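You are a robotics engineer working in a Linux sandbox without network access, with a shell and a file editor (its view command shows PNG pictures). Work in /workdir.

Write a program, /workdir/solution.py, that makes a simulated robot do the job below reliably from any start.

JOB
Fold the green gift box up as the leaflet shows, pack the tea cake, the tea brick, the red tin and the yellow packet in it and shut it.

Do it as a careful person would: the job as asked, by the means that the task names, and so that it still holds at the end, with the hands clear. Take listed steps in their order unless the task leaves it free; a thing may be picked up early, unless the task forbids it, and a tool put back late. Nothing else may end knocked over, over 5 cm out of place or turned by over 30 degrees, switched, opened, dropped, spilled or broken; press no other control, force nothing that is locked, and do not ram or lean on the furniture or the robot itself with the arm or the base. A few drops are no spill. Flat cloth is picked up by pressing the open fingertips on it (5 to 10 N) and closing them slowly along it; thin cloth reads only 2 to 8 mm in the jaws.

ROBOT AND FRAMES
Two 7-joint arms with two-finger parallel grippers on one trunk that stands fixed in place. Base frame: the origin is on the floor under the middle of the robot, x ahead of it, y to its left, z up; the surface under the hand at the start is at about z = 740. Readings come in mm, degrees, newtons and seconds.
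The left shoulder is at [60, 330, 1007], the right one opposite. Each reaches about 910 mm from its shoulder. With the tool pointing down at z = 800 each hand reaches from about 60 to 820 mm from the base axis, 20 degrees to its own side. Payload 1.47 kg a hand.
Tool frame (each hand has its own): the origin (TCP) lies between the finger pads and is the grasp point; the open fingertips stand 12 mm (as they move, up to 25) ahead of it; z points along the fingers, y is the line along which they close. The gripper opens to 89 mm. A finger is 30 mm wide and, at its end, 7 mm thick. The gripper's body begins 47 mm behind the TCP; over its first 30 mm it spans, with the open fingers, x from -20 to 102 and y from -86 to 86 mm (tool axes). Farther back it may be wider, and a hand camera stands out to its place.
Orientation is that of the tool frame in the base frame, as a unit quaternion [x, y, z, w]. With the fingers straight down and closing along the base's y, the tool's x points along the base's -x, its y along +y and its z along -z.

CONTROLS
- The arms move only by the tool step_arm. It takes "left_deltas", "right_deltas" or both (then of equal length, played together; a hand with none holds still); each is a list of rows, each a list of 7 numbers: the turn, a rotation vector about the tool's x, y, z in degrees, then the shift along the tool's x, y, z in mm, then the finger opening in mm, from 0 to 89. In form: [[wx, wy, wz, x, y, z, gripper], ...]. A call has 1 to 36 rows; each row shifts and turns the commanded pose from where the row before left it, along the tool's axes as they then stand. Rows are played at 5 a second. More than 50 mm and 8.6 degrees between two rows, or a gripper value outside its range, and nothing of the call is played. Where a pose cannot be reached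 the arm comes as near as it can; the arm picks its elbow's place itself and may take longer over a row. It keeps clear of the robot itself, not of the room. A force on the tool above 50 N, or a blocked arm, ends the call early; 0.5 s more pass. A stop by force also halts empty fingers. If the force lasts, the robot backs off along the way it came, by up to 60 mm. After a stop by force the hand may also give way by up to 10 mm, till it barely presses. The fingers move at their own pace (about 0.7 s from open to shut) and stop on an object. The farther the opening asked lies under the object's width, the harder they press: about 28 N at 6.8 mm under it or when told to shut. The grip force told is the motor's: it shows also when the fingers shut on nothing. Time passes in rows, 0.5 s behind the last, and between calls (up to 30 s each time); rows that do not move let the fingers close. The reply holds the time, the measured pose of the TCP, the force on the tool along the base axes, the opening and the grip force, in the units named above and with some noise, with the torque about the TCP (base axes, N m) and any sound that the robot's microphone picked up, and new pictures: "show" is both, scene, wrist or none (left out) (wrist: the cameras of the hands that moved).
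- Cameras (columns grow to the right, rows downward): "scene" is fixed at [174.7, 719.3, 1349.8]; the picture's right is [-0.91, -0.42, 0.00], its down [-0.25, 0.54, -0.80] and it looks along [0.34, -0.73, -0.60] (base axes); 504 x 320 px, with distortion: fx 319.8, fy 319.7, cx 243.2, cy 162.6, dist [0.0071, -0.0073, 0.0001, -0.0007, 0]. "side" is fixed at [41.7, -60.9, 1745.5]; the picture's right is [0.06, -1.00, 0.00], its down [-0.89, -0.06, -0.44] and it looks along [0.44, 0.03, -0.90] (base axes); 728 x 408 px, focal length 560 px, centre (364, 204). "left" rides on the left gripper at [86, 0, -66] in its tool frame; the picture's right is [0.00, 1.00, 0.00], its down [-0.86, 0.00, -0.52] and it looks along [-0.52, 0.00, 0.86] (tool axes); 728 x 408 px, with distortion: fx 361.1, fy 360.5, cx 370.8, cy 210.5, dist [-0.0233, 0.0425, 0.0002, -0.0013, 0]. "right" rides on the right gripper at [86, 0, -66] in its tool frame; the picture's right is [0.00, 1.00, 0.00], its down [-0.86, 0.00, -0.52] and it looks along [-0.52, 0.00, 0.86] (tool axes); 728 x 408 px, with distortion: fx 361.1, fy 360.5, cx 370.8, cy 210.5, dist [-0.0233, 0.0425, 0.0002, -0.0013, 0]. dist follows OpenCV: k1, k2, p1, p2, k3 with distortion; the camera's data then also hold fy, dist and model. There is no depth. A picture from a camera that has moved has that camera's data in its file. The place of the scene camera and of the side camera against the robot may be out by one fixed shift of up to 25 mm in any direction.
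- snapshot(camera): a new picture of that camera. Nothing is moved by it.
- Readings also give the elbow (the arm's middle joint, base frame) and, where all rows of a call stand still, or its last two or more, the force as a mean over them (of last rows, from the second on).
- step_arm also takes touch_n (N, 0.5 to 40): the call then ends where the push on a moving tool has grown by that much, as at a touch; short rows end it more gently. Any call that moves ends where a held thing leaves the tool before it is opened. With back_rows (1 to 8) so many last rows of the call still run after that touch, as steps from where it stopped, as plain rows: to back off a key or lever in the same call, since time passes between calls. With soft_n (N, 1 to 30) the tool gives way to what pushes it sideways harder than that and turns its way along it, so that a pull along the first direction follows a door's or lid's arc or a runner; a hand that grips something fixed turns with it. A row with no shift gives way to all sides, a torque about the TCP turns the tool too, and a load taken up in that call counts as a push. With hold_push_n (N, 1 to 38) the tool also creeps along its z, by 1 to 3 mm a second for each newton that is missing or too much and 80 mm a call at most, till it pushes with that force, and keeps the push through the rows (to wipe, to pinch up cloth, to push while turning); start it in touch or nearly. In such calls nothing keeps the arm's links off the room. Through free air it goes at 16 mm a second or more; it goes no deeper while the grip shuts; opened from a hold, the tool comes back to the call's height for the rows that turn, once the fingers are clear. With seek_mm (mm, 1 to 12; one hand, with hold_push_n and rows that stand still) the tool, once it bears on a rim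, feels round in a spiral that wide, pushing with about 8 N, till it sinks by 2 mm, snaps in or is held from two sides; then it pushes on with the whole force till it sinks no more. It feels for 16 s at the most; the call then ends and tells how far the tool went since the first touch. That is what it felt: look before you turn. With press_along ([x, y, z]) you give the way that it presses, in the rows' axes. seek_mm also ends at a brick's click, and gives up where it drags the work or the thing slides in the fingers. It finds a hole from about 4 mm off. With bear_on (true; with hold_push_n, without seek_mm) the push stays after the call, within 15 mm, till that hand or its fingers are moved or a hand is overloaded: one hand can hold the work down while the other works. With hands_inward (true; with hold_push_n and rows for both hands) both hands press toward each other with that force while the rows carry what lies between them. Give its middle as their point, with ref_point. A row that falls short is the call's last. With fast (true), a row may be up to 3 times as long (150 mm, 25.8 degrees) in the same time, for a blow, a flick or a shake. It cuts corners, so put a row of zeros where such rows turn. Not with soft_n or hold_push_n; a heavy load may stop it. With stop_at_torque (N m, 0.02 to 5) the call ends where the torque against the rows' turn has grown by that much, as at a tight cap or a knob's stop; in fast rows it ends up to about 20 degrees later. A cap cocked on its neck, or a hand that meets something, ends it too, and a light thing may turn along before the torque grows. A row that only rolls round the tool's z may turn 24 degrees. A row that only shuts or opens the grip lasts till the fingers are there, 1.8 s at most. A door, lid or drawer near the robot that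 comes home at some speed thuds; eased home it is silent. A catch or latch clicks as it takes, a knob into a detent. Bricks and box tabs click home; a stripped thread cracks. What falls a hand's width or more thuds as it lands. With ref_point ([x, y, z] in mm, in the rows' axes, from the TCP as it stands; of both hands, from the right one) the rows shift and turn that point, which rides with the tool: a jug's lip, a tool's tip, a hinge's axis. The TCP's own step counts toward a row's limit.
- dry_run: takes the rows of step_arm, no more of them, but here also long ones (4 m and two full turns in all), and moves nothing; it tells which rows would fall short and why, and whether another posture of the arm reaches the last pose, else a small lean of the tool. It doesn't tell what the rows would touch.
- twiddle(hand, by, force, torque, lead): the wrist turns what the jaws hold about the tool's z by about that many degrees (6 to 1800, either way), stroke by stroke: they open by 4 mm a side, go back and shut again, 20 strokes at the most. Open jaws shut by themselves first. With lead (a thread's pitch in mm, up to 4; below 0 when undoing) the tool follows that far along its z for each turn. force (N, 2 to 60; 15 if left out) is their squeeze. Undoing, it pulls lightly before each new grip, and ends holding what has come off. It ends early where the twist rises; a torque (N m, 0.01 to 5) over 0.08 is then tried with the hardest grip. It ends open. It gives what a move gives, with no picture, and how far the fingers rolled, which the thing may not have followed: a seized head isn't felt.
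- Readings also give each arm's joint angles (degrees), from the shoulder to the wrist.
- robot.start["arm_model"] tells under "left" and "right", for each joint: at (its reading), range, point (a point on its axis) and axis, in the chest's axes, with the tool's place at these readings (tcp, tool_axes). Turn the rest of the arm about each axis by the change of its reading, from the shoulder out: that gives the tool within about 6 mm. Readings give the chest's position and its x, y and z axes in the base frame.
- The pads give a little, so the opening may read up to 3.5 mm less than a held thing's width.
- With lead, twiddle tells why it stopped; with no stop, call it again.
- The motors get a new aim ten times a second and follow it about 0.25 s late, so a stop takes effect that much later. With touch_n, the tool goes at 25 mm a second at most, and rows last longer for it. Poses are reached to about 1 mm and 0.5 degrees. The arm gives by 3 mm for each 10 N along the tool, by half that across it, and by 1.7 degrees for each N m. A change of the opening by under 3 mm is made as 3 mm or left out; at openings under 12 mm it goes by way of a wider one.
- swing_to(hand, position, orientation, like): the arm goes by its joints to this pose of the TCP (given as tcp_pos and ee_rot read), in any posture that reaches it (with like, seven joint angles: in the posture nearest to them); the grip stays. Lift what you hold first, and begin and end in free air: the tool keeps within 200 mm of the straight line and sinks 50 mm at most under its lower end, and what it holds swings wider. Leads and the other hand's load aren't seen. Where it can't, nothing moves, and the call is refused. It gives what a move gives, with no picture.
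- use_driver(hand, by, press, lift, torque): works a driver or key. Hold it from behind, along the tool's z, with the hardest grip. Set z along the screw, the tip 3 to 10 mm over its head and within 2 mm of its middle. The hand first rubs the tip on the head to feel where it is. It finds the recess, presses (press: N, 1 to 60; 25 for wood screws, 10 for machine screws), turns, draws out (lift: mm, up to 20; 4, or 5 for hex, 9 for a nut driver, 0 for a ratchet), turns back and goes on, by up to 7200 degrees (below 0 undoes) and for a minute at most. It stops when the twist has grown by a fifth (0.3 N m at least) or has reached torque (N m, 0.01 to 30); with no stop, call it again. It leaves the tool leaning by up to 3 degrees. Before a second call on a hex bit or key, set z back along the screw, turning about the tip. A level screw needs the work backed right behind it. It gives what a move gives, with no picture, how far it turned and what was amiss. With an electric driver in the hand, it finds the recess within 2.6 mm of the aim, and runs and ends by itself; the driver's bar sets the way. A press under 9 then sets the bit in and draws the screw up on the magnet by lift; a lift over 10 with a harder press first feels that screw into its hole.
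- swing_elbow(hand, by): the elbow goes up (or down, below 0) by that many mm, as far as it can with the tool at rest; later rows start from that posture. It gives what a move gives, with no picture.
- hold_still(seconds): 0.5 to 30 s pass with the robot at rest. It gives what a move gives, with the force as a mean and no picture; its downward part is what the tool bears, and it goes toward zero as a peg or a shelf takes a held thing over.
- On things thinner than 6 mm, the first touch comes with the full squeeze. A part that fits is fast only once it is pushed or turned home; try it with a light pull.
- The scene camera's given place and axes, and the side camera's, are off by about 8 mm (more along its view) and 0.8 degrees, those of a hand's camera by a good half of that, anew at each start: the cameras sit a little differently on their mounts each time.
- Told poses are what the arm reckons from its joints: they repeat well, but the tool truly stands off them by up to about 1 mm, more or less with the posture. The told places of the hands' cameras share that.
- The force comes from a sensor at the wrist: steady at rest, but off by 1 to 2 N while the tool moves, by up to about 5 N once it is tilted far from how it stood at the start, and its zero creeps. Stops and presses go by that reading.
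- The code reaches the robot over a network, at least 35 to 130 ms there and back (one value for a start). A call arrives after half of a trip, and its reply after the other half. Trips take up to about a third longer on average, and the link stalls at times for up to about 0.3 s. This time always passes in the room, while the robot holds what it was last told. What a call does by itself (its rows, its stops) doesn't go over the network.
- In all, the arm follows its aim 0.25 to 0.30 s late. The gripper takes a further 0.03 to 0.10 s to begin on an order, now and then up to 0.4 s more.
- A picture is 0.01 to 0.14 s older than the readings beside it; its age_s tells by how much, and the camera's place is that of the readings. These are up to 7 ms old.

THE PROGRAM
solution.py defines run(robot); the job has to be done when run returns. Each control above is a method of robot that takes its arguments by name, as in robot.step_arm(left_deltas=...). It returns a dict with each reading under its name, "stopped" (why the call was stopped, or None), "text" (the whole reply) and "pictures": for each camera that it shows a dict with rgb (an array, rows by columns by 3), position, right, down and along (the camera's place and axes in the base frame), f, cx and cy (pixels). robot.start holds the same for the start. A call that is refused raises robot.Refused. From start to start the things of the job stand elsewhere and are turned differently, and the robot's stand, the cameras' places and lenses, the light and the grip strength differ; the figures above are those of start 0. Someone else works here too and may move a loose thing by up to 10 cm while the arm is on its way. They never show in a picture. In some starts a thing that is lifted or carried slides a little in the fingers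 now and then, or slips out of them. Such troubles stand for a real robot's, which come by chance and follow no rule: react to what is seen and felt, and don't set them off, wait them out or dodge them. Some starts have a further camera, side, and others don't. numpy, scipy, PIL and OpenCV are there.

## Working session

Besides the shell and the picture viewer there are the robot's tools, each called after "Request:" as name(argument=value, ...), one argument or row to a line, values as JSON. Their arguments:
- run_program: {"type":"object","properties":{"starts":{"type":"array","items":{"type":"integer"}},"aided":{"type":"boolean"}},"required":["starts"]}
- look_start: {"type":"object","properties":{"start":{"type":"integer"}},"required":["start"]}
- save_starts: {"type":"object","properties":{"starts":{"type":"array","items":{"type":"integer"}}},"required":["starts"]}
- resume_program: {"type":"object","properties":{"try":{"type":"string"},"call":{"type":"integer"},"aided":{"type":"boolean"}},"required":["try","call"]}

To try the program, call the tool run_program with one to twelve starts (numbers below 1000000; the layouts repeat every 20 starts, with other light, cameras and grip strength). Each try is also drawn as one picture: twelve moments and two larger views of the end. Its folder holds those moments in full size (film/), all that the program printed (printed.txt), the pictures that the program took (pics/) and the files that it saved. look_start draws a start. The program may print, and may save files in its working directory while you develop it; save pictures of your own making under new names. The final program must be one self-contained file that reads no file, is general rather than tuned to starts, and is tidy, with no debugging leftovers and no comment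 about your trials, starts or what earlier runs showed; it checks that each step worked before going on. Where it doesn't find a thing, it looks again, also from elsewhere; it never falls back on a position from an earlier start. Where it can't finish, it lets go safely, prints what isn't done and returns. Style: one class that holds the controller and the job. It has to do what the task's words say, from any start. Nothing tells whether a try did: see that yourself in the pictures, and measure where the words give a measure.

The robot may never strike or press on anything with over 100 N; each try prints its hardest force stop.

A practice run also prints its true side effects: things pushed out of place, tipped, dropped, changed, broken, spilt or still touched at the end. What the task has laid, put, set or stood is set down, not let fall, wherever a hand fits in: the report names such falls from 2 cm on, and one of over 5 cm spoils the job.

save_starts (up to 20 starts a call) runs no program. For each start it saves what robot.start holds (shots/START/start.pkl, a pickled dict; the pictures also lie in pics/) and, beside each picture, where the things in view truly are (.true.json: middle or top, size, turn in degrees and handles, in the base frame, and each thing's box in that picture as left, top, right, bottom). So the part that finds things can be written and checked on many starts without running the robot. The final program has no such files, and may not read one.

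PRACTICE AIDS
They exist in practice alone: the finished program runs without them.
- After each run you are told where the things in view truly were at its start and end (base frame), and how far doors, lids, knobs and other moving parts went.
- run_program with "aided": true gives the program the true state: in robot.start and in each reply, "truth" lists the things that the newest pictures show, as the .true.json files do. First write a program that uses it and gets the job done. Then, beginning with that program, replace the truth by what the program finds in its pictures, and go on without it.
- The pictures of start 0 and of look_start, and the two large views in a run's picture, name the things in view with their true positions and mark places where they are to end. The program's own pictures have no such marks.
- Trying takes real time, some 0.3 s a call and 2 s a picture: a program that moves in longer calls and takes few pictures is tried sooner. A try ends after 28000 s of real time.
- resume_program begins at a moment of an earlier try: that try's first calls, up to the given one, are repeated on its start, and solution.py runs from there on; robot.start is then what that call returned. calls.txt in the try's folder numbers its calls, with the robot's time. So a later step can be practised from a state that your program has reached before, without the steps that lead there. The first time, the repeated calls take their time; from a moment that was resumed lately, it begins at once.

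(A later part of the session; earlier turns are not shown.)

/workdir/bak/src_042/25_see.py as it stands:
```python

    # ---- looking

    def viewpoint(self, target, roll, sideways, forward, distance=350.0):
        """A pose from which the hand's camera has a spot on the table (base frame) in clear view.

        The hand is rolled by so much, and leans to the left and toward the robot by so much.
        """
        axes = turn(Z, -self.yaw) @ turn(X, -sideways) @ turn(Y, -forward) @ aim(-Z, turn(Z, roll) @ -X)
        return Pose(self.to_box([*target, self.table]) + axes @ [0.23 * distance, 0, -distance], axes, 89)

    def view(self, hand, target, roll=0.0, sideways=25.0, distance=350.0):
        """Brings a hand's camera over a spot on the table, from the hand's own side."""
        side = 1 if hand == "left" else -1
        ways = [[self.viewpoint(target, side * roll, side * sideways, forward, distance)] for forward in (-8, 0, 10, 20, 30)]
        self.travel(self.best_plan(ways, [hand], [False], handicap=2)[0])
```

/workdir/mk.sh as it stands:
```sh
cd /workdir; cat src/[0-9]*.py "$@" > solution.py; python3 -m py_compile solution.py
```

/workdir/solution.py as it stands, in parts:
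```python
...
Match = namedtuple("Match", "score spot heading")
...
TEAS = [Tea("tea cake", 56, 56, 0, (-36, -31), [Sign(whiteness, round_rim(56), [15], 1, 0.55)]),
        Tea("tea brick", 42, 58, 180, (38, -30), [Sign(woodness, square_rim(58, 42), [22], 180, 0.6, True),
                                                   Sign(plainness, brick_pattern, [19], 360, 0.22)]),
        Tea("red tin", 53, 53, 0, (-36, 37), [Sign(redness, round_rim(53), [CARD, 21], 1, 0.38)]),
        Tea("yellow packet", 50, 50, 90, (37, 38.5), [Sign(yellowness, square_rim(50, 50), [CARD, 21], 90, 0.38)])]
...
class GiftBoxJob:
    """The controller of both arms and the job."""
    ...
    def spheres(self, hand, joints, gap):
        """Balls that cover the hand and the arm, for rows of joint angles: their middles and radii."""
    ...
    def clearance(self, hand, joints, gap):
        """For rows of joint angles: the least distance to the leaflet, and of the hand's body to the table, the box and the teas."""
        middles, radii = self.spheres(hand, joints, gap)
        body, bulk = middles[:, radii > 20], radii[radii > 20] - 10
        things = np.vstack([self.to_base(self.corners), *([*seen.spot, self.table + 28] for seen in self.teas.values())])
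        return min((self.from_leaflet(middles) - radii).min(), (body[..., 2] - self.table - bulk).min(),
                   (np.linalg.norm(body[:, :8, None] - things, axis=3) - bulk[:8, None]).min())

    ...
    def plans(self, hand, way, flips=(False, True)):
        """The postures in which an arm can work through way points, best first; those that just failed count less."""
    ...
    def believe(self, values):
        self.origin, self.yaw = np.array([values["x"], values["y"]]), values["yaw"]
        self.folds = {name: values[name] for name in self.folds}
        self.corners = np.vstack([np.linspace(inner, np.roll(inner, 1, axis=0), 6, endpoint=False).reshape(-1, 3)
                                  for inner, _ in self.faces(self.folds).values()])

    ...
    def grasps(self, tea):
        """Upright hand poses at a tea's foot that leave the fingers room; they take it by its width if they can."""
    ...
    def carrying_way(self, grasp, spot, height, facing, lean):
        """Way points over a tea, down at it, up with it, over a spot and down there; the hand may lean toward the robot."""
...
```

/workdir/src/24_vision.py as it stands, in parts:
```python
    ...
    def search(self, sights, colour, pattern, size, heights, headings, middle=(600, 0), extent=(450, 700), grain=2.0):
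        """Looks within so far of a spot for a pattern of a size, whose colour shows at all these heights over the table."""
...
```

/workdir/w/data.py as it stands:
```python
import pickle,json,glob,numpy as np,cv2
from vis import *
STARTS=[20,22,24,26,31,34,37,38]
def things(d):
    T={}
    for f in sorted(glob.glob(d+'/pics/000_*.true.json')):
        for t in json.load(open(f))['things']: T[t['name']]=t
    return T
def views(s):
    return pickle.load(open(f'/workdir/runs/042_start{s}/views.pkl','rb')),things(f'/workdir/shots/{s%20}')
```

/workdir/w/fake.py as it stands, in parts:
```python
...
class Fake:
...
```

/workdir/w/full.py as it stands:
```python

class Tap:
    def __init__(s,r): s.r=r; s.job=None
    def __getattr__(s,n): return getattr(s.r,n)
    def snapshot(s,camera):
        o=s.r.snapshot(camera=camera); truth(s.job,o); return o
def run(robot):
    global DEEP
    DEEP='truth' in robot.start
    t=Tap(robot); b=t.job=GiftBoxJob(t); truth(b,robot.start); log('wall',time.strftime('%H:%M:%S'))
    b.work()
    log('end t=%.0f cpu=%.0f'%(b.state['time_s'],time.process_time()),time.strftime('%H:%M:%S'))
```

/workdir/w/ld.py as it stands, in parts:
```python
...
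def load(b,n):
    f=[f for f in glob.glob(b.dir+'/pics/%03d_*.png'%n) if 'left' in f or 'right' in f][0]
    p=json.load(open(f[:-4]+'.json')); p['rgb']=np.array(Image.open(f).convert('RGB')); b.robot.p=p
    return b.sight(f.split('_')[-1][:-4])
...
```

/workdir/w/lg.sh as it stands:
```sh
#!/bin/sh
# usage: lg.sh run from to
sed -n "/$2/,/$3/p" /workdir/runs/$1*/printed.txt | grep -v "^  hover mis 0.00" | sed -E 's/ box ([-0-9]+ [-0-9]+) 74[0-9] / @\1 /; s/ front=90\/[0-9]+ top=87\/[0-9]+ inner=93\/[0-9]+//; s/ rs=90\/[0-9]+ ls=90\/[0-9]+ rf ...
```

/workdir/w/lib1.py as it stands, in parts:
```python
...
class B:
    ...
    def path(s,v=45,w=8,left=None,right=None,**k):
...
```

```bash
cd /workdir; cat > w/of.py <<'E'
import re,sys,glob
for f in sorted(glob.glob('/workdir/runs/%s*/printed.txt'%sys.argv[1])):
    out=[];cur=None
    for l in open(f):
        if l.startswith('== raise'):
            cur=''.join(w[0] for w in l.split(' t=')[0].split()[3:]) ; cur={'t':'tuck'}.get(cur,cur)
        m=re.match(r'\s+second .* F\[(.*?)\].* (\w+)=(-?\d+)',l)
        if m: out.append('%s:%s'%(m[2],m[3])); pend=m[2]
        elif l.startswith('  look') and out and '>' not in out[-1]:
            m=re.search(r' %s=(-?\d+)/(-?\d+)'%pend,l)
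            out[-1]+='>%s(%s)'%(m[2],m[1]) if m else '>?'
    print(f.split('/')[3][4:],' '.join(out))
E
python3 w/of.py 072
```

```text
start65 rs:149>92(91) ls:145>145(89) rw:138>82(83) lw:139>139(84) tuck:140>83(82)
start66 rs:148>90(90) ls:145>88(88) rw:138>82(81) rw:146>87(86) lw:140>140(84) tuck:142>85(82)
start69 rs:147>89(88) ls:145>145(88) rw:138>82(85) lw:140>83(84) tuck:140>83(82)
start70 rs:147>89(88) ls:144>144(88)
start71 rs:147>89(89) ls:146>90(90) rw:139>83(81) rw:149>89(88) lw:139>139(83) tuck:141>84(82)
start72 rs:146>88(87) ls:145>90(90)
start73 rs:148>91(90) ls:145>145(88) rw:138>82(82) lw:136>136(82) tuck:140>83(80)
start75 rs:146>89(88) ls:146>90(90) rw:136>81(81) rw:148>88(90) lw:137>137(83) tuck:140>84(84)
start76 rs:147>89(88) ls:145>90(90) rw:138>82(80) rw:145>87(86) lw:140>140(83) tuck:144>86(84)
start78 rs:147>89(88) ls:145>88(89) rw:136>81(80) rw:145>87(85) lw:138>138(82) tuck:141>87(85)
start79 rs:145>89(88) ls:148>90(89) rw:138>138(82) lw:138>82(81) lw:148>88(88) tuck:141>84(82)
start84 rs:147>90(88) ls:145>90(90) rw:137>82(80) rw:146>87(86) lw:138>138(83) tuck:144>87(86)
```

```bash
cd /workdir; cat src/40_pack.py; w/lg.sh 072_start73 "== pack the yellow" "Giving" | cut -c1-260 | head -14; ls runs/072_start73/*.pkl | tail -3
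```

```text
    # ---- packing

    def grasps(self, tea):
        """Upright hand poses at a tea's foot that leave the fingers room; they take it by its width if they can."""
        seen = self.teas[tea.name]
        others = self.to_box(np.reshape([[*other.spot, 0] for name, other in self.teas.items() if name != tea.name], (-1, 3)))
        raised = self.corners[self.corners[:, 2] > 2 * CARD]
        foot = self.to_box([*seen.spot, self.table])
        foot[2] = CARD * self.on_card(seen.spot)
        found = []
        for roll in range(0, 180, 90 if tea.symmetry else 45):
            pose = Pose(foot, aim(-Z, turn(Z, seen.heading + roll - self.yaw) @ X), (tea.length if roll else tea.width) + SPARE_GAP)
            fingers = [(foot + pose.axes @ [x, side * (pose.gap / 2 + 4), 0])[:2] for side in (1, -1) for x in (-12, 0, 12)]
            room = min(cdist(fingers, others[:, :2]).min(initial=99) - 28, cdist(fingers, raised[:, :2]).min(initial=99), 18)
            found.append((room - pose.gap / 4, pose))
        most = max(merit for merit, _ in found)
        return [pose for merit, pose in found if merit == most]

    def carrying_way(self, grasp, spot, height, facing, lean):
        """Way points over a tea, down at it, up with it, over a spot and down there; the hand may lean toward the robot."""
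        tilt = turn(Y, lean * np.sign((turn(Z, self.yaw) @ grasp.axes)[0, 0]))
        taken, put = grasp.axes @ tilt, (grasp.axes if facing is None else aim(-Z, facing)) @ tilt
        grip = grasp.gap - SPARE_GAP - SQUEEZE
        here, there = (foot + (3.5 + 15 * sind(lean)) * Z for foot in (grasp.tip, spot))
        return [Pose(here + 75 * Z, taken, grasp.gap), Pose(here, taken, grasp.gap), Pose(here + (height - grasp.tip[2]) * Z, taken, grip),
                Pose(there + (height - spot[2]) * Z, put, grip), Pose(there, put, grip)]

    def holds(self, hand):
        return abs(self.width(hand) - self.gap[hand] - SQUEEZE + 1) < 3.2

    def hover_over(self, tea, spot, height, facings):
        """Brings a hand over a tea and takes a closer look; gives the hand and the way points to carry the tea by."""
        for _ in range(4):
            before = self.teas[tea.name] = self.teas.get(tea.name) or self.find_tea(tea)
            plan, (_, down, up, over, placed) = self.best_plan([(lean / 2, self.carrying_way(grasp, spot, height, facing, lean))
                                                                for lean, grasp, facing in product((0, 20), self.grasps(tea), facings)])
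            hand = self.travel(plan)
            seen = self.spotted(tea, [self.sight(hand)], before.spot, (90, 90), 1)
            if not seen:
                del self.teas[tea.name]
                continue
            self.teas[tea.name] = seen
            shift = turn(Z, -self.yaw) @ [*(seen.spot - before.spot), 0]
            spin = wrap(seen.heading - before.heading, tea.symmetry) if tea.symmetry else 0
            if np.linalg.norm(shift) < 15 and abs(spin) < 15:
                return hand, [Pose(pose.tip + shift, turn(Z, spin) @ pose.axes, pose.gap) for pose in (down, up)] + [over, placed]
        raise Failure(f"the {tea.name} is never where it was seen")

    def pick_up(self, hand, tea, down, grip):
        self.move(hand, [down._replace(tip=down.tip + 28 * Z)] * 2)
        if not self.move(hand, [down], step=5, touch_n=6):
            raise Failure(f"the fingers met something at the {tea.name}")
        self.move(hand, [down._replace(gap=gap) for gap in [grip + SQUEEZE + 8] * 3 + [grip] * 3])
        self.rep('grip', [hand], []) #D
        if not self.holds(hand):
            self.shift(hand, 0, gap=down.gap)
            raise Failure(f"the {tea.name} is not between the fingers")

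    def bring(self, hand, tea, way, **options):
        """Moves a held tea; tells whether it got to the end of the way."""
        arrived = self.move(hand, way, carrying=True, **options)
        if not self.holds(hand):
            raise Failure(f"the {tea.name} slipped out")
        return arrived

    def lower(self, hand, tea, placed):
        """Lowers a held tea till it stands; tells whether that is about as low as it should be."""
        if self.bring(hand, tea, [placed._replace(tip=placed.tip + 8 * Z)], step=5, touch_n=6):
            self.bring(hand, tea, [placed._replace(tip=placed.tip - 4 * Z)], step=1.5, touch_n=4)
        self.rep('down', [hand], []) #D
        return self.pose(hand, aimed=False).tip[2] < placed.tip[2] + 14

    def carry(self, tea, spot, height, facings):
        """Takes a tea at a height to a spot (box frame) and sets it down, facing one of some ways or (None) as it was.

        If something is in its way, the tea goes back to where it came from.
        """
        hand, (down, up, over, placed) = self.hover_over(tea, spot, height, facings)
        self.pick_up(hand, tea, down, up.gap)
        seen = self.teas.pop(tea.name)
        delivered = self.bring(hand, tea, [up, over, over], step=28) and self.lower(hand, tea, placed)
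        if not delivered:
            self.bring(hand, tea, [self.pose(hand)._replace(tip=np.array([*self.pose(hand).tip[:2], over.tip[2]])), up], step=28)
            placed = down._replace(gap=up.gap)
            self.lower(hand, tea, placed)
        self.shift(hand, 0, gap=up.gap + SQUEEZE + 8)
        self.shift(hand, 70 * Z, step=25)
        spin = Rotation.from_matrix(placed.axes @ down.axes.T).as_rotvec(degrees=True)[2]
        self.teas[tea.name] = Match(seen.score, self.to_base(placed.tip)[:2], seen.heading + spin)
        if not delivered:
            raise Failure(f"something is in the way of the {tea.name}")

    def pack(self, tea):
        self.set_down[tea.name] = False
        self.carry(tea, np.array([*tea.place, CARD]), WALL + 12, (Y, -Y))
        self.set_down[tea.name] = True

    def packed(self, tea):
        """Whether a tea was set down in the box and shows at its place there."""
        seen = self.set_down.get(tea.name) and self.spotted(tea, self.sights, self.origin, (85, 85), 1.5)
        if seen:
            self.teas[tea.name] = seen
        return bool(seen) and np.linalg.norm(self.to_box([*seen.spot, 0])[:2] - tea.place) < 14
== pack the yellow packet t=860 cpu=158
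plan left 24 False 10
swing refused left it found no way there; nothing moved [ 87.7 -50.7 -46.3 131.6 -12.7 73.4 -129.9] [ 79.1 51.9 -2.5 55.4 -18.7 68.6 -98.1]
swing refused left it found no way there; nothing moved [ -10.6 -19.8 0.5 129.8 0.1 70.2 -130. ] [ 79.1 51.9 -2.5 55.4 -18.7 68.6 -98.1]
swing refused left it found no way there; nothing moved [ -9.5 -19.9 -0.4 129.8 -0.2 70.2 -97.6] [ 79.1 51.9 -2.5 55.4 -18.7 68.6 -98.1]
swing refused left it found no way there; nothing moved [ -9.5 -19.9 -0.4 129.8 -0.2 70.2 -97.6] [ 79.1 51.9 -2.5 55.4 -18.7 68.6 -98.1]
Trouble while trying to pack the yellow packet: the left arm finds no way to its place.
 look mis 0.003 vs truth 0.1 1.9 0.2 vs last -0.2 -0.3 0.1 tuck=79/83 rbe=91/92 lbe=91/91 rw=81/82 lw=82/82
== pack the yellow packet t=884 cpu=165
plan left 24 False 10
swing refused left it found no way there; nothing moved [ 87.8 -50.6 -46.3 131.4 -12.6 73.6 -130.3] [ 101.1 61.2 -50.1 55.1 24.9 69.7 -115.8]
swing refused left it found no way there; nothing moved [ -10.5 -19.9 0.5 129.9 0.1 70.1 -130.2] [ 101.1 61.2 -50.1 55.1 24.9 69.7 -115.8]
swing refused left it found no way there; nothing moved [ -12.3 -20. 2. 130. 0.6 70.1 -116.5] [ 101.1 61.2 -50.1 55.1 24.9 69.7 -115.8]
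swing refused left it found no way there; nothing moved [ -12.3 -20. 2. 130. 0.6 70.1 -116.5] [ 101.1 61.2 -50.1 55.1 24.9 69.7 -115.8]
runs/072_start73/state_0965.0.pkl
runs/072_start73/state_0988.1.pkl
runs/072_start73/state_1010.8.pkl
```

```bash
cd /workdir; cat w/res.py; cat w/r1.py; cat w/fake.py | head -70
```

```text
import sys,glob,pickle,base64,os
d=sorted(glob.glob('/workdir/runs/%s*'%sys.argv[1].replace('.','_start')))[0]
fs=sorted(glob.glob(d+'/**/state_*.pkl',recursive=True))
calls=[l.split() for l in open(d+'/calls.txt') if l[0].isdigit()]
def call(f):
    t=float(f[-10:-4]); return max(int(c[0]) for c in calls if float(c[1])<t+1.5 and c[3]=='snapshot')
if len(sys.argv)<3:
    for f in fs:
        s=pickle.load(open(f,'rb')); print(f[-10:-4],call(f),' '.join('%s=%.0f'%(''.join(w[0] for w in k.split()) if ' ' in k else k,v) for k,v in s['belief'].items() if abs(v)>1),s['set_down'])
else:
    f=min(fs,key=lambda f:abs(float(f[-10:-4])-float(sys.argv[2])))
    src=open('/workdir/w/full.py').read().replace("    b.work()","""    if robot.start['time_s']<1:
        b.work(); return log('end t=%%.0f cpu=%%.0f'%%(b.state['time_s'],time.process_time()),time.strftime('%%H:%%M:%%S'))
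    import base64
    d=pickle.loads(base64.b64decode(%r))
    for k in ('table','table_edge','mounts','tints','set_down'): setattr(b,k,d[k])
    b.locked=d.get('locked',dict(LOCKED) if d['belief']['front']>80 else {}); d['belief'].update(b.locked)
    b.believe(d['belief']); b.leaflet=Match(*d['leaflet']); b.teas={k:Match(*v) for k,v in d['teas'].items()}
    b.sights=[b.sight(h) for h in HANDS]
    %s"""%(base64.b64encode(open(f,'rb').read()),sys.argv[3] if len(sys.argv)>3 else 'b.work()'))
    open('/workdir/w/resume.py','w').write(src); os.system('sh /workdir/mk.sh w/resume.py'); print(os.path.basename(d),'call',call(f))
import sys; sys.path.insert(0,'/workdir')
import solution as S, fake, time, pickle, numpy as np
from data import things
L=pickle.load(open('leaflets.pkl','rb'))
EDGE=dict(zip(range(20),[225,368,265,260,362,372,225,257,305,345,310,358,300,225,275,346,286,225,298,262]))
out=[]
def log(*a,**k):
    if a[0].startswith('pair'): out.append(a[0][5:]+('(%d,%d,%d;%d%d%d)'%a[1][1:] if a[1] else ''))
    elif a[0]=='plan': out.append('p'+a[2]) if int(a[2])<18 else 0
    elif a[0]=='slide': out.append(str(a[1]).replace(' ',''))
J=S.GiftBoxJob
S.log=log; J.rep=lambda *a:0; S.print=lambda *a,**k:0; J.confirm=lambda *a:0; J.look=lambda *a:0; J.feel_edge=J.feel_crease=lambda s,h,f,g=0:f; J.sight=lambda *a:0
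import itertools; cnt=itertools.count()
def frc(s,h):
    s._n=getattr(s,"_n",0)+1; return 16*getattr(s,"_out",S.Z*0)+(s._n%3)*2*S.Z
J.force=frc
def press(s,hand,down,force):
    s.move(hand,[down._replace(tip=down.tip+8*S.Z)],step=25); s.move(hand,[down._replace(tip=down.tip+l) for l in (3*S.Z,s.give(hand,force))],step=4)
J.press=press
def widthed(f,val):
    def g(s,*a):
        w=J.width; J.width=lambda *a:val
        try: return f(s,*a)
        finally: J.width=w
    return g
J.clamp=widthed(J.clamp,8); J.roll_front=widthed(J.roll_front,3)
pry=J.pry
def p2(s,hand,flap,lift):
    s._out=flap.out
    try: return pry(s,hand,flap,lift)
    finally: s._out=S.Z*0
J.pry=p2
J.spotted=lambda s,tea,*a: s.known[tea.name]
carry=J.carry
def c2(s,tea,*a):
    s.known=dict(s.teas); w=J.width; J.width=lambda *a: tea.width-1
    if a[-1][0] is None: out.append(tea.name[-4:]+'>%.0f'%np.linalg.norm(s.to_base(a[0])[:2]-s.teas[tea.name].spot))
    try: carry(s,tea,*a)
    finally: J.width=w
J.carry=c2
def job(i):
    r=fake.Fake(S,i); b=J(r); T=things(f'/workdir/shots/{i}'); t=T['green gift box']; b.expect({'x':t['centre'][0],'y':t['centre'][1],'yaw':t['yaw']}); b.leaflet=S.Match(1,*L[i]); b.table_edge=EDGE[i]
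    b.teas={tea.name:S.Match(1,np.array(T[tea.name]['centre'][:2]),T[tea.name]['yaw']) for tea in S.TEAS}
    return r,b
def check(name,r,b):
    steps=[('room',b.make_room),('sides',lambda:[b.raise_flap(f) for f in S.SIDES]),('be',lambda:b.fold_ears(1)),('fe',lambda:b.fold_ears(-1)),('front',b.fold_front),
      ('wings',lambda:[b.raise_flap(f) for f in S.WINGS]),('tuck',lambda:b.raise_flap(S.TUCK)),
      ('pack',lambda:[b.pack(tea) for tea in S.TEAS]),('lift',b.lift_lid),('shut',b.shut)]
    line=[]; t0=time.time()
    for n,f in steps:
        out.clear(); r.issues.clear()
        b.box_sights()
        try: f()
        except S.Failure as e: out.append('FAIL')
        o=[x for x in out if not (x[:2].isdigit() and int(x[:2])>=15)]
        if o or r.issues: line.append(n+' '+' '.join(o)+('!%d'%len(r.issues) if r.issues else ''))
    print(name,' | '.join(line),'%.0fs/%.0f'%(time.time()-t0,r.t),flush=True)
if __name__=='__main__':
    for i in map(int,sys.argv[1:]): check(i,*job(i))
import numpy as np,pickle,json,sys
from scipy.spatial.transform import Rotation
class Fake:
    class Refused(Exception): pass
    def __init__(s,S,start):
        s.S=S; s.start=pickle.load(open(f'/workdir/shots/{start}/start.pkl','rb'))
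        s.start['truth']=json.load(open(f'/workdir/shots/{start}/pics/000_side.true.json'))['things']
        s.k=S.GiftBoxJob(s); s.q={h:s.k.joints(h) for h in S.HANDS}; s.g={h:89. for h in S.HANDS}; s.t=0; s.log=[]; s.text=''
        s.cmd={h:s.k.measured(h) for h in S.HANDS}; s.issues=[]; s.watch=None
    def reply(s):
        o=dict(s.start); o['text']=s.text; o['stopped']=None; o['time_s']=s.t
        for h in s.q:
            t,a,_,_=s.k.forward(h,s.q[h][None]); o[h+'_tcp_pos']=t[0].tolist(); o[h+'_ee_rot']=Rotation.from_matrix(a[0]).as_quat().tolist()
            o[h+'_joint angles']=s.q[h].tolist(); o[h+'_gripper_width']=s.g[h]
        return o
    def note(s,kind):
        if s.watch: s.watch(s,kind)
    def step_arm(s,left_deltas=None,right_deltas=None,**k):
        D={h:d for h,d in (('left',left_deltas),('right',right_deltas)) if d}
        for i in range(len(next(iter(D.values())))):
            for h,d in D.items():
                r=np.array(d[i]); p,a=s.cmd[h]; s.cmd[h]=p+a@r[3:6],a@Rotation.from_rotvec(r[:3],degrees=True).as_matrix(); s.g[h]=r[6]
                q,miss=s.k.solve(h,s.q[h][None],*s.cmd[h],4); s.q[h]=q[0]
                lo,hi=s.k.chain[h]['range'].T
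                if miss[0]>2 or (q[0]<lo).any() or (q[0]>hi).any(): s.issues.append(('reach',h,round(float(miss[0])),q[0].round()))
            s.t+=.2; s.note('row')
        s.t+=.6
        return s.reply()
    def swing_to(s,hand,position,orientation,like):
        s.cmd[hand]=np.array(position),Rotation.from_quat(orientation).as_matrix()
        q,miss=s.k.solve(hand,np.array(like)[None],*s.cmd[hand],6)
        q0=s.q[hand]
        for u in np.linspace(0,1,10)[1:]: s.q[hand]=q0+(q[0]-q0)*u; s.note('swing')
        s.t+=3; return s.reply()
    def hold_still(s,seconds): s.t+=seconds; return s.reply()
    def snapshot(s,camera): o=s.reply(); o['pictures']={camera:{}}; return o
```

```bash
cd /workdir; sh mk.sh w/full.py; cd w; cat > p1.py <<'E'
import sys; sys.path.insert(0,'/workdir')
import solution as S, fake, pickle, numpy as np
from itertools import product
r=fake.Fake(S,13); b=S.GiftBoxJob(r)
d=pickle.load(open('/workdir/runs/072_start73/state_0965.0.pkl','rb'))
b.table=d['table']; b.locked=d['locked']; b.believe(d['belief']); b.leaflet=S.Match(*d['leaflet']); b.teas={k:S.Match(*v) for k,v in d['teas'].items()}
tea=S.TEAS[3]; print(b.origin,b.yaw,b.teas[tea.name],b.leaflet)
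for lean,grasp,facing in product((0,20),b.grasps(tea),(S.Y,-S.Y)):
    way=b.carrying_way(grasp,np.array([*tea.place,3]),62,facing,lean)
    for h in S.HANDS:
        for p in b.plans(h,way)[:3]:
            print(lean,facing[1],h,'%.0f'%p.merit,p.flipped,p.trail[2].round(),p.trail[-1].round(),'clr %.0f'%b.clearance(h,p.trail,p.gap))
E
python3 p1.py
```

```text
[369.   66.1] 179.17435185632272 Match(score=0.8114029169082642, spot=array([ 286., -348.]), heading=88.0) Match(score=0.8753889799118042, spot=array([578, 128]), heading=-6.0)
0 1.0 left -49 True [ 72.  69.   0.  43.  -0.  68. -20.] [  23.   12.   24.  142.  -10.   28. -216.] clr 40
0 1.0 left -125 False [ 72.  91.   0.   2.  -0.  87. 160.] [ 28. 144. -22. -96.  16. 129. -34.] clr -54
0 1.0 right 7 False [ 47. -35. -72. 173. -63.  38. -52.] [ 64.  17. -11. 133.   6.  30. 139.] clr 40
0 1.0 right 5 False [ 37. -26. -58. 175. -50.  29. -61.] [ 52.  17.   1. 133.  -1.  30. 144.] clr 40
0 1.0 right 2 False [ -5. -18.  -0. 178.  -0.  20. -93.] [-71. -29. 125. 131.  40.  38. 115.] clr 40
0 -1.0 left 3 True [ 72.  69.   0.  43.  -0.  68. -20.] [ 55.  11.  -6. 142.   3.  27. -45.] clr 40
0 -1.0 left -125 False [ 72.  91.   0.   2.  -0.  87. 160.] [ 51. 146.   3. -97.  -2. 131. 136.] clr -61
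0 -1.0 right 7 False [ 47. -35. -72. 173. -63.  38. -52.] [ 96.  23. -42. 132.  28.  34. -56.] clr 40
0 -1.0 right 5 False [ 37. -26. -58. 175. -50.  29. -61.] [ 82.  19. -28. 133.  17.  32. -49.] clr 40
0 -1.0 right 5 True [ 47. -35. -72. 173. -63.  38. 128.] [ 96.  23. -42. 132.  28.  34. 124.] clr 40
0 1.0 left -123 False [  72.   91.    0.    2.   -0.   87. -110.] [ 62. 145.  15. -97. -11. 130. -48.] clr -58
0 1.0 left -124 True [72. 91.  0.  2. -0. 87. 70.] [ 62. 145.  15. -97. -11. 130. 132.] clr -58
0 1.0 right 4 True [ 37. -26. -58. 175. -50.  29.  29.] [ 98.  23. -44. 132.  29.  34. -57.] clr 40
0 1.0 right 1 True [ -5. -18.  -0. 178.  -0.  20.  -3.] [ 34.  17.  18. 133. -10.  31. -29.] clr 40
0 1.0 right -6 True [ 48. -36. -72. 173. -63.  38.  39.] [ 179.  -28. -127.  131.  -38.   37.   -9.] clr 40
0 -1.0 left -123 False [  72.   91.    0.    2.   -0.   87. -110.] [  39.  146.   -9.  -97.    7.  130. -219.] clr -60
0 -1.0 left -124 True [72. 91.  0.  2. -0. 87. 70.] [ 39. 146.  -9. -97.   7. 130. -39.] clr -60
0 -1.0 right 7 False [  48.  -36.  -72.  173.  -63.   38. -141.] [ 79.  18. -25. 133.  15.  31. -47.] clr 40
0 -1.0 right 6 True [ 48. -36. -72. 173. -63.  38.  39.] [ 79.  18. -25. 133.  15.  31. 133.] clr 40
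0 -1.0 right 6 False [  37.  -26.  -58.  175.  -50.   29. -151.] [ 66.  17. -12. 133.   7.  30. -41.] clr 40
20 1.0 right -4 False [ 43. -57. -91. 169. -61.  49. -72.] [ 44.  28.  15. 114. -20.  59. 163.] clr 38
20 1.0 right -4 False [  -2.  -15.  -17.  172.   30.   31. -133.] [-60. -64. 106. 111.  50.  74. 114.] clr 38
20 1.0 right -5 False [ 41. -40. -84. 171. -43.  36. -84.] [ 23.  33.  39. 113. -33.  64. 172.] clr 38
20 -1.0 right 7 False [  -2.  -15.  -17.  172.   30.   31. -133.] [ 26.  13.  26. 145.  41.  10. -78.] clr 34
20 -1.0 right 6 False [ 43. -57. -91. 169. -61.  49. -72.] [ 168.  -23. -126.  147.  -23.    7.  -29.] clr 34
20 -1.0 right 5 True [ -2. -15. -17. 172.  30.  31.  47.] [ 26.  13.  26. 145.  41.  10. 103.] clr 34
20 1.0 left 24 False [ 79.  60.  -3.  61. -20.  55. -93.] [ 75.  21. -22. 126.  -6.  51. -33.] clr 34
20 1.0 left 24 False [ 102.   70.  -47.   60.   28.   57. -115.] [121.  51. -70. 124.  40.  62. -66.] clr 34
20 1.0 left 22 True [102.  70. -47.  60.  28.  57.  65.] [121.  51. -70. 124.  40.  62. 114.] clr 34
20 1.0 right -17 True [ -2. -22.  -4. 194.   1. -11.  -5.] [ 83.  14. -29. 142.  65.  20. -94.] clr 34
20 1.0 right -18 True [  22.  -31.  -70.  182. -109.   15.   61.] [ 166.  -24. -125.  146.  -30.    8.  -24.] clr 34
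20 1.0 right -20 False [ -2. -22.  -4. 194.   1. -11. 175.] [ 83.  14. -29. 142.  65.  20.  86.] clr 34
20 -1.0 left 22 True [102.  70. -47.  60.  28.  57.  65.] [  90.   10.  -42.  148.   67.   21. -104.] clr 38
20 -1.0 left 17 True [ 79.  60.  -3.  61. -20.  55.  87.] [ 18.   7.  29. 151.  51.  13. -93.] clr 38
20 -1.0 left -63 False [ 235.  -70. -133.   57.  -68.   72.  -79.] [ 133.  -50. -104.  147.  -76.   30. -181.] clr 15
20 -1.0 right -17 False [  22.  -31.  -70.  182. -109.   16. -119.] [ 54.  27.   5. 114. -15.  58. -21.] clr 15
20 -1.0 right -17 True [ -2. -22.  -4. 194.   1. -11.  -5.] [-75. -40. 128. 114.  23.  60. 132.] clr 38
20 -1.0 right -18 True [  22.  -31.  -70.  182. -109.   15.   61.] [ 54.  27.   4. 114. -15.  57. 159.] clr 38
```

```bash
cd /workdir; grep -m3 swing runs/072_start73/calls.txt | cut -c1-300; grep -h "swing refused" runs/0[5-7]*/printed.txt | sed -E 's/it found no way there; nothing moved//; s/  +/ /g' | awk '{print $3, $0}' | sed -E 's/swing refused (left|right)//' | sed -E 's/\[[^]]*\] \[/[/' | sort | uniq -c | cut -c1-200 | head -20
```

```text
1 1.3 s swing_to
3 5.0 s swing_to
7 15.0 s swing_to
      1  swing refused 
      8 left  [ 101.1 61.2 -50.1 55.1 24.9 69.7 -115.8]
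      8 left  [ 79.1 51.9 -2.5 55.4 -18.7 68.6 -98.1]
      4 left  [ 79.1 51.9 -2.5 55.5 -18.7 68.6 81.9]
      4 left  [101.1 61.2 -50.1 55.1 24.9 69.7 64.2]
```

```bash
cd /workdir/w; cat > p2.py <<'E'
import sys; sys.path.insert(0,'/workdir')
import solution as S, fake, pickle, numpy as np, glob, json
r=fake.Fake(S,13); b=S.GiftBoxJob(r)
def tr(h,q):
    m,rad=b.spheres(h,np.array([q],float),30); d=np.hypot(m[0,:,0],m[0,:,1])-rad; i=d.argmin(); return d[i],m[0,i]
for q in ([101.1,61.2,-50.1,55.1,24.9,69.7,-115.8],[79.1,51.9,-2.5,55.4,-18.7,68.6,-98.1],[72,69,0,43,0,68,-20]): print(tr('left',q))
print(tr('right',[47,-35,-72,173,-63,38,-52]))
import re
vals=[]
for f in glob.glob('/workdir/runs/072_*/pics/*.json')[:3]: print(f, list(json.load(open(f)).keys()))
E
python3 p2.py; ls /workdir/runs/072_start73 | grep -v state_
```

```text
(np.float64(1.1214314176797302), array([  67.1,   -0.7, 1117.4]))
(np.float64(59.74966627489394), array([ 124.8,   15.3, 1142.1]))
(np.float64(93.18035049171615), array([ 150.5,   52. , 1063.2]))
(np.float64(291.94909315904476), array([  48.7, -354.6, 1048.7]))
/workdir/runs/072_start72/pics/142_left.json ['position', 'right', 'down', 'along', 'f', 'cx', 'cy', 'fy', 'dist', 'model', 'age_s']
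/workdir/runs/072_start72/pics/295_right.json ['position', 'right', 'down', 'along', 'f', 'cx', 'cy', 'fy', 'dist', 'model', 'age_s']
/workdir/runs/072_start72/pics/252_side.json ['position', 'right', 'down', 'along', 'f', 'cx', 'cy', 'age_s']
calls.txt
film
film.png
pics
printed.txt
solution.py
```

```bash
cd /workdir; cat src/25_see.py
```

```text
    # ---- looking

    def view(self, hand, target, roll=0.0, sideways=25.0, distance=350.0, alone=True):
        """Brings a hand's camera over a spot on the table (base frame); the hand is rolled and leans to its own side."""
        side, ways = 1 if hand == "left" else -1, []
        for handicap, forward in zip(range(0, 10, 2), (-8, 0, 10, 20, 30)):
            axes = turn(Z, -self.yaw) @ turn(X, -side * sideways) @ turn(Y, -forward) @ aim(-Z, turn(Z, side * roll) @ -X)
            ways.append((handicap, [Pose(self.to_box([*target, self.table]) + axes @ [0.23 * distance, 0, -distance], axes, 89)]))
        self.travel(self.best_plan(ways, [hand], [False])[0], alone)

    def overview(self, x, y):
        """Pictures from high over the table, so far ahead and so far to either side."""
        for hand, side in zip(HANDS, (1, -1)):
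            self.view(hand, (x, side * y), 0, 0, 400, hand == HANDS[0])
        return [self.sight(hand) for hand in HANDS]

    def box_middle(self):
        return self.to_base((self.corners.min(axis=0) + self.corners.max(axis=0)) / 2)[:2]

    def box_sights(self, roll=0.0):
        for hand in HANDS:
            self.view(hand, self.box_middle(), roll, alone=hand == HANDS[0])
        return [self.sight(hand) for hand in HANDS]

    def note_leaflet(self, sights):
        seen = self.search(sights, whiteness, leaflet_pattern, 290, [CARD], range(-40, 41, 2), (750, 0), (400, 600), 4)
        if seen.score > (0.7 if self.leaflet else 0.4):
            self.leaflet = seen

    def note_teas(self, sights):
        """Follows the teas outside the box that someone has moved."""
        for tea in TEAS:
            if tea.name in self.teas and not self.set_down.get(tea.name):
                seen = self.spotted(tea, sights, self.teas[tea.name].spot, (140, 140))
                if seen and np.linalg.norm(seen.spot - self.teas[tea.name].spot) > 25:
                    self.teas[tea.name] = seen

    def survey(self):
        """Finds the blank, the leaflet, the table's edge and height and the teas, and learns how the cameras sit."""
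        for x, y in OVERVIEWS:
            sights = self.overview(x, y)
            blank = self.search(sights, greenness, blank_pattern, 380, [CARD], range(0, 360, 5), grain=5)
            if blank.score < 0.5:
                continue
            self.expect({"x": blank.spot[0], "y": blank.spot[1], "yaw": blank.heading})
            for hand, roll in product(HANDS, (-70, 70)):
                self.view(hand, self.box_middle(), roll, 10)
                sights.append(self.sight(hand))
            self.note_leaflet(sights)
            self.feel_table()
            if self.calibrate(sights):
                self.note_leaflet(sights)
                self.table_edge = self.search(sights, woodness, edge_pattern, 510, [0], [0], (300, 0), (250, 500), 4).spot[0]
                self.teas = {tea.name: seen for tea in TEAS for seen in [self.spotted(tea, sights)] if seen}
                log("survey", self.table, self.table_edge, self.leaflet, self.mounts) #D
                return self.look()
        raise Failure("the flat gift box was not found")

    def feel_table(self):
        """Learns the table's height from a touch on the box's floor."""
        plan, (over, down) = self.best_plan([(lean / 3, [self.pressing(CARD * Z, turn(Z, -self.yaw) @ -X, lean, lift) for lift in (30, 0)])
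                                             for lean in (0, 12, 24)])
        hand = self.travel(plan)
        if self.move(hand, [down._replace(tip=down.tip - 25 * Z)], step=3, touch_n=4):
            raise Failure("the table was not felt")
        self.table += self.pose(hand, aimed=False).tip[2] - down.tip[2]
        self.let_go(hand)

    def calibrate(self, sights):
        """Learns each camera's mount from its pictures of the flat blank; tells whether they all agree."""
        turned = self.to_base([0, 136, 0])
        for start in (self.belief(), {**self.belief(), "x": turned[0], "y": turned[1], "yaw": self.yaw + 180}):
            misfits = []
            for hand in HANDS:
                own = [sight for sight in sights if sight.hand == hand]
                start = self.fitted(own, {**start, **dict.fromkeys(MOUNT_DOUBT, 0)}, {**PLACE_DOUBT, **MOUNT_DOUBT}, (8, 4, 2, 1))
                self.mounts[hand] = np.array([start[i] for i in MOUNT_DOUBT])
                misfits.append(self.misfit(own, start))
            log("calibrate %.4f %.4f" % tuple(misfits)) #D
            if max(misfits) < 0.01:
                self.believe(start)
                return True
        return False

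    @staticmethod
    def any_angles(creases):
        return dict.fromkeys(creases, range(-45 if creases[0].endswith("ear") else 0, 121, 5 * len(creases)))

    def measure(self, sights, values, doubtful):
        """Fits the box to the pictures; each group of doubtful creases may be bent by any amount."""
        values = self.fitted(sights, values, PLACE_DOUBT, (8, 4))
        for _ in range(2):
            for group in doubtful:
                values = self.likeliest(sights, values, self.any_angles(group), 2 if len(group) == 1 else 4)
            values = self.fitted(sights, values, {**PLACE_DOUBT, **{name: 10 for group in doubtful for name in group}}, (4, 2))
        return self.fitted(sights, values, {**PLACE_DOUBT, **{name: 3 for name in self.folds if values[name] and name not in self.locked}}, (1,))

    def recognised(self, sights, doubtful):
        """The values that fit the pictures best; the search widens till the box looks as in them."""
        before, found = self.belief(), []
        shapes = [self.any_angles(group) for group in doubtful]
        around = {name: before[name] + np.arange(-3, 4) * step for name, step in (("x", 35), ("y", 35), ("yaw", 12))}
        for grids, unsure in (([], []), (shapes, []), ([around], []), ([*shapes, around], [[name] for name in self.folds])):
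            values = before
            for grid in grids:
                values = self.likeliest(sights, values, grid, 8)
            found.append(self.measure(sights, values, doubtful + unsure))
            if self.misfit(sights, found[-1]) < 0.015:
                break
        log("searches", len(found)) if len(found) > 1 else 0 #D
        return min(found, key=lambda values: self.misfit(sights, values))

    def look(self, *doubtful):
        """Measures where the box stands, how far its creases are bent and where the teas in sight are."""
        for roll in (0, 50, -40):
            with suppress(Failure):
                sights = self.box_sights(roll)
                values = self.recognised(sights, [group for group in doubtful if group[0] not in self.locked])
                self.compare_truth("look", sights, values) #D
                if self.misfit(sights, values) < 0.05:
                    self.believe(values)
                    self.note_leaflet(sights)
                    self.note_teas(sights)
                    self.sights = sights
                    self.dump() #D
                    return
        raise Failure("the box can't be made out")

    def confirm(self, hand):
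        """Makes sure, from where a hand hovers, that the box still stands about where it was seen.

        One close picture can mislead, so each alarm, which leads to a proper look, widens what passes for the same step.
        """
        sights = [self.sight(hand)]
        values = self.fitted(sights, self.belief(), {"x": 3, "y": 3, "yaw": 1}, (8, 4, 2))
        self.compare_truth("hover", sights, values) #D
        near = np.array([*self.pose(hand).tip[:2], 0])
        shift, misfit = np.linalg.norm(self.placed(near, values) - self.to_base(near)), self.misfit(sights, values)
        log('  shift %.1f' % shift) if shift > 4 else 0 #D
        if max(shift / 9, misfit / 0.08) > 1 + self.alarms:
            self.alarms += 1
            raise Failure("the box seems to have moved")

    def on_card(self, spot):
        x, y, _ = self.to_box([*spot, 0])
        return abs(x) < 80 and -80 < y < 280

    def spotted(self, tea, sights, middle=(540, 0), extent=(360, 700), grain=2.0):
        """Where the pictures show a tea, on the table or on the card; None if they don't."""
        near = max(middle[0] - extent[0], self.table_edge - 10)
        middle, extent = ((near + middle[0] + extent[0]) / 2, middle[1]), ((middle[0] + extent[0] - near) / 2, extent[1])
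        for colour, pattern, heights, period, least, needs_card in tea.signs:
            seen = self.search(sights, colour, pattern, 48, heights, np.arange(0, period, 4 * grain), middle, extent, grain)
            if seen.score > least and seen.spot[0] > self.table_edge + 12 and (not needs_card or self.on_card(seen.spot)):
                self.compare_tea(tea, seen, least) #D
                return seen
        return None

    def find_tea(self, tea):
        """Looks all over the table for a tea."""
        for overview in (None, *OVERVIEWS):
            seen = self.spotted(tea, self.overview(*overview) if overview else self.box_sights())
            if seen:
                return seen
        raise Failure(f"the {tea.name} was not found")
```

```bash
cd /workdir; sed -n 1,125p src/24_vision.py
```

```text
    # ---- pictures

    def sight(self, hand):
        """Takes a picture with a hand's camera."""
        picture = self.robot.snapshot(camera=hand)["pictures"][hand]
        lens = np.array([[picture["f"], 0, picture["cx"]], [0, picture.get("fy", picture["f"]), picture["cy"]], [0, 0, 1]])
        rgb = cv2.undistort(np.ascontiguousarray(picture["rgb"]), lens, np.array(picture.get("dist", [0] * 5), float)).astype(np.float32)
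        if hand not in self.tints:
            lit = rgb[rgb.sum(axis=2) > 120]
            by_warmth = lit[np.argsort(lit[:, 0] / (lit[:, 1] + 1))]
            self.tints[hand] = (WOOD / np.median(by_warmth[len(lit) * 5 // 10:len(lit) * 9 // 10], axis=0)).astype(np.float32)
        rgb *= self.tints[hand]
        sight = Sight(hand, rgb, None, lens, np.array(picture["position"], float),
                      np.column_stack([picture["right"], picture["down"], picture["along"]]))
        hidden = (rgb.max(axis=2) < np.where(self.covered(sight, hand), 45, 4)) | self.covered(sight, OTHER[hand])
        return sight._replace(clear=cv2.erode(np.float32(~hidden), np.ones((7, 7)), borderValue=0))

    def covered(self, sight, hand):
        """The part of a picture that an arm may cover."""
        mask = np.zeros(sight.rgb.shape[:2], np.uint8)
        middles, radii = self.spheres(hand, self.joints(hand)[None], self.gap[hand])
        for point, radius in zip(self.in_camera(sight, middles[0]), radii):
            if point[2] > radius:
                cv2.circle(mask, np.round(self.pixels(sight, point)).astype(int).tolist(), int(1.3 * radius * sight.lens[0, 0] / point[2]), 1, -1)
        return mask > 0

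    def in_camera(self, sight, points, mount=None):
        """Points of the base frame in a camera's frame; a mount is the camera's shift and turn from its told place."""
        mount = self.mounts[sight.hand] if mount is None else mount
        return ((points - sight.place) @ sight.axes - mount[:3]) @ Rotation.from_rotvec(mount[3:], degrees=True).as_matrix()

    @staticmethod
    def pixels(sight, points):
        return points[..., :2] / np.maximum(points[..., 2:], 1) * np.diag(sight.lens)[:2] + sight.lens[:2, 2]

    def coloured(self, sights, colour, points):
        """How much of a colour the pictures show at a grid of points; nearer cameras count more."""
        amount, weight = 0, 1e-3
        for sight in sights:
            seen = self.in_camera(sight, points)
            where = self.pixels(sight, seen).astype(np.float32)
            worth = cv2.remap(sight.clear, where, None, cv2.INTER_LINEAR) * (400 / np.maximum(seen[..., 2], 100)) ** 4
            amount, weight = amount + worth * colour(cv2.remap(sight.rgb, where, None, cv2.INTER_LINEAR)), weight + worth
        return (amount / weight).astype(np.float32)

    def search(self, sights, colour, pattern, size, heights, headings, middle=(600, 0), extent=(450, 700), grain=2.0):
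        """Looks within so far of a spot for a pattern of a size, whose colour shows at all these heights over the table."""
        xs, ys = (np.arange(at - far, at + far, grain) for at, far in zip(middle, extent))
        amount = np.min([self.coloured(sights, colour, np.stack(np.broadcast_arrays(xs[:, None], ys, self.table + height), axis=-1))
                         for height in heights], axis=0)
        best = Match(-1, None, 0)
        across = grain * np.arange(-int(size / grain), int(size / grain) + 1)
        for heading in headings:
            patches = pattern(across[:, None] * cosd(heading) + across * sind(heading), across * cosd(heading) - across[:, None] * sind(heading))
            count = len(patches) // 2
            kernels = [np.float32(count * inside / inside.sum() - outside / outside.sum()) for inside, outside in zip(patches[::2], patches[1::2])]
            scores = np.prod([cv2.filter2D(amount, -1, kernel, delta=1 - count, borderType=cv2.BORDER_CONSTANT).clip(0) for kernel in kernels], axis=0) ** (1 / count)
            i, j = np.unravel_index(scores.argmax(), scores.shape)
            if scores[i, j] > best.score:
                best = Match(float(scores[i, j]), np.array([xs[i], ys[j]]), float(heading))
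        return best

    @staticmethod
    def faces(folds):
        """Each panel's corners on its inner and its outer face (box frame) with the creases at these angles, the lowest first."""
        frames, faces = {"floor": (np.eye(3), np.zeros(3))}, {}
        for name, (parent, outline) in PANELS.items():
            corners = np.c_[outline, np.full(len(outline), CARD / 2)]
            if parent:
                (axes, shift), bent = frames[parent], turn(corners[0] - corners[-1], folds[name])
                frames[name] = axes @ bent, shift + axes @ (corners[0] - bent @ corners[0])
            axes, shift = frames[name]
            faces[name] = corners @ axes.T + shift + np.array([1, -1])[:, None, None] * CARD / 2 * axes[:, 2]
        return dict(sorted(faces.items(), key=lambda item: item[1][..., 2].mean()))

    def placed(self, points, values):
        """Points of the box in the base frame, with the box where the values have it."""
        return points @ turn(Z, values["yaw"]).T + [values["x"], values["y"], self.table]

    def drawn(self, sight, shrink, values):
        """How green each pixel of a shrunk picture would be; the card's cut edges are not green."""
        faces = self.faces(values)
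        mount = np.array([values.get(i, known) for i, known in enumerate(self.mounts[sight.hand])])
        points = self.in_camera(sight, self.placed(np.vstack([pair.reshape(-1, 3) for pair in faces.values()]), values), mount)
        pixels = np.round(16 * np.clip((self.pixels(sight, points) + 0.5) * 3 / shrink - 0.5, -1e5, 1e5)).astype(np.int32)
        size = np.array(sight.clear.shape) // shrink
        image, first = np.zeros(3 * size, np.uint8), 0
        for name, pair in faces.items():
            inner, outer = slice(first, first + len(pair[0])), slice(first + len(pair[0]), first + 2 * len(pair[0]))
            first = outer.stop
            near, far = (inner, outer) if (points[outer][0] - points[inner][0]) @ points[inner][0] > 0 else (outer, inner)
            if pair[..., 2].max() > 2 * CARD:
                cv2.fillPoly(image, [pixels[far]], 255 * (name in ("front", "top", "inner", "back", "lid")), shift=4)
            cv2.fillPoly(image, [pixels[near]], 255, shift=4)
        return cv2.resize(image, size[::-1].tolist(), interpolation=cv2.INTER_AREA).astype(np.float32) / 255

    def without_teas(self, sight, values):
        """Where a picture is clear and shows neither a tea nor, once packing has begun, the inside of the box."""
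        clear, cube = sight.clear.copy(), np.array(list(product((-1, 1), (-1, 1), (0, 1))))
        blocks = [cube * [30, 30, 24] + [*seen.spot, self.table] for seen in self.teas.values()]
        if self.set_down:
            blocks.append(self.placed(cube * [72, 68, 24], values))
        for points in (self.in_camera(sight, block) for block in blocks):
            if points[:, 2].min() > 30:
                cv2.fillConvexPoly(clear, cv2.convexHull(np.round(self.pixels(sight, points)).astype(np.int32)), 0)
        return clear

    @staticmethod
    def shrunk(image, shrink):
        rows, columns = np.array(image.shape) // shrink
        return cv2.resize(image[:rows * shrink, :columns * shrink], (int(columns), int(rows)), interpolation=cv2.INTER_AREA)

    def comparer(self, sights, shrink, about):
        """A function that tells, pixel by pixel, how the box as some values describe it differs from the shrunk pictures."""
        seen = [(self.shrunk(greenness(sight.rgb) * clear, shrink), self.shrunk(clear, shrink))
                for sight in sights for clear in [self.without_teas(sight, about)]]
        return lambda values: np.concatenate([cv2.GaussianBlur(self.drawn(sight, shrink, values) * clear - green, (0, 0), 1).ravel()
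                                              for sight, (green, clear) in zip(sights, seen)])

    def belief(self):
        return {"x": self.origin[0], "y": self.origin[1], "yaw": self.yaw, **self.folds}

    def believe(self, values):
        self.origin, self.yaw = np.array([values["x"], values["y"]]), values["yaw"]
```

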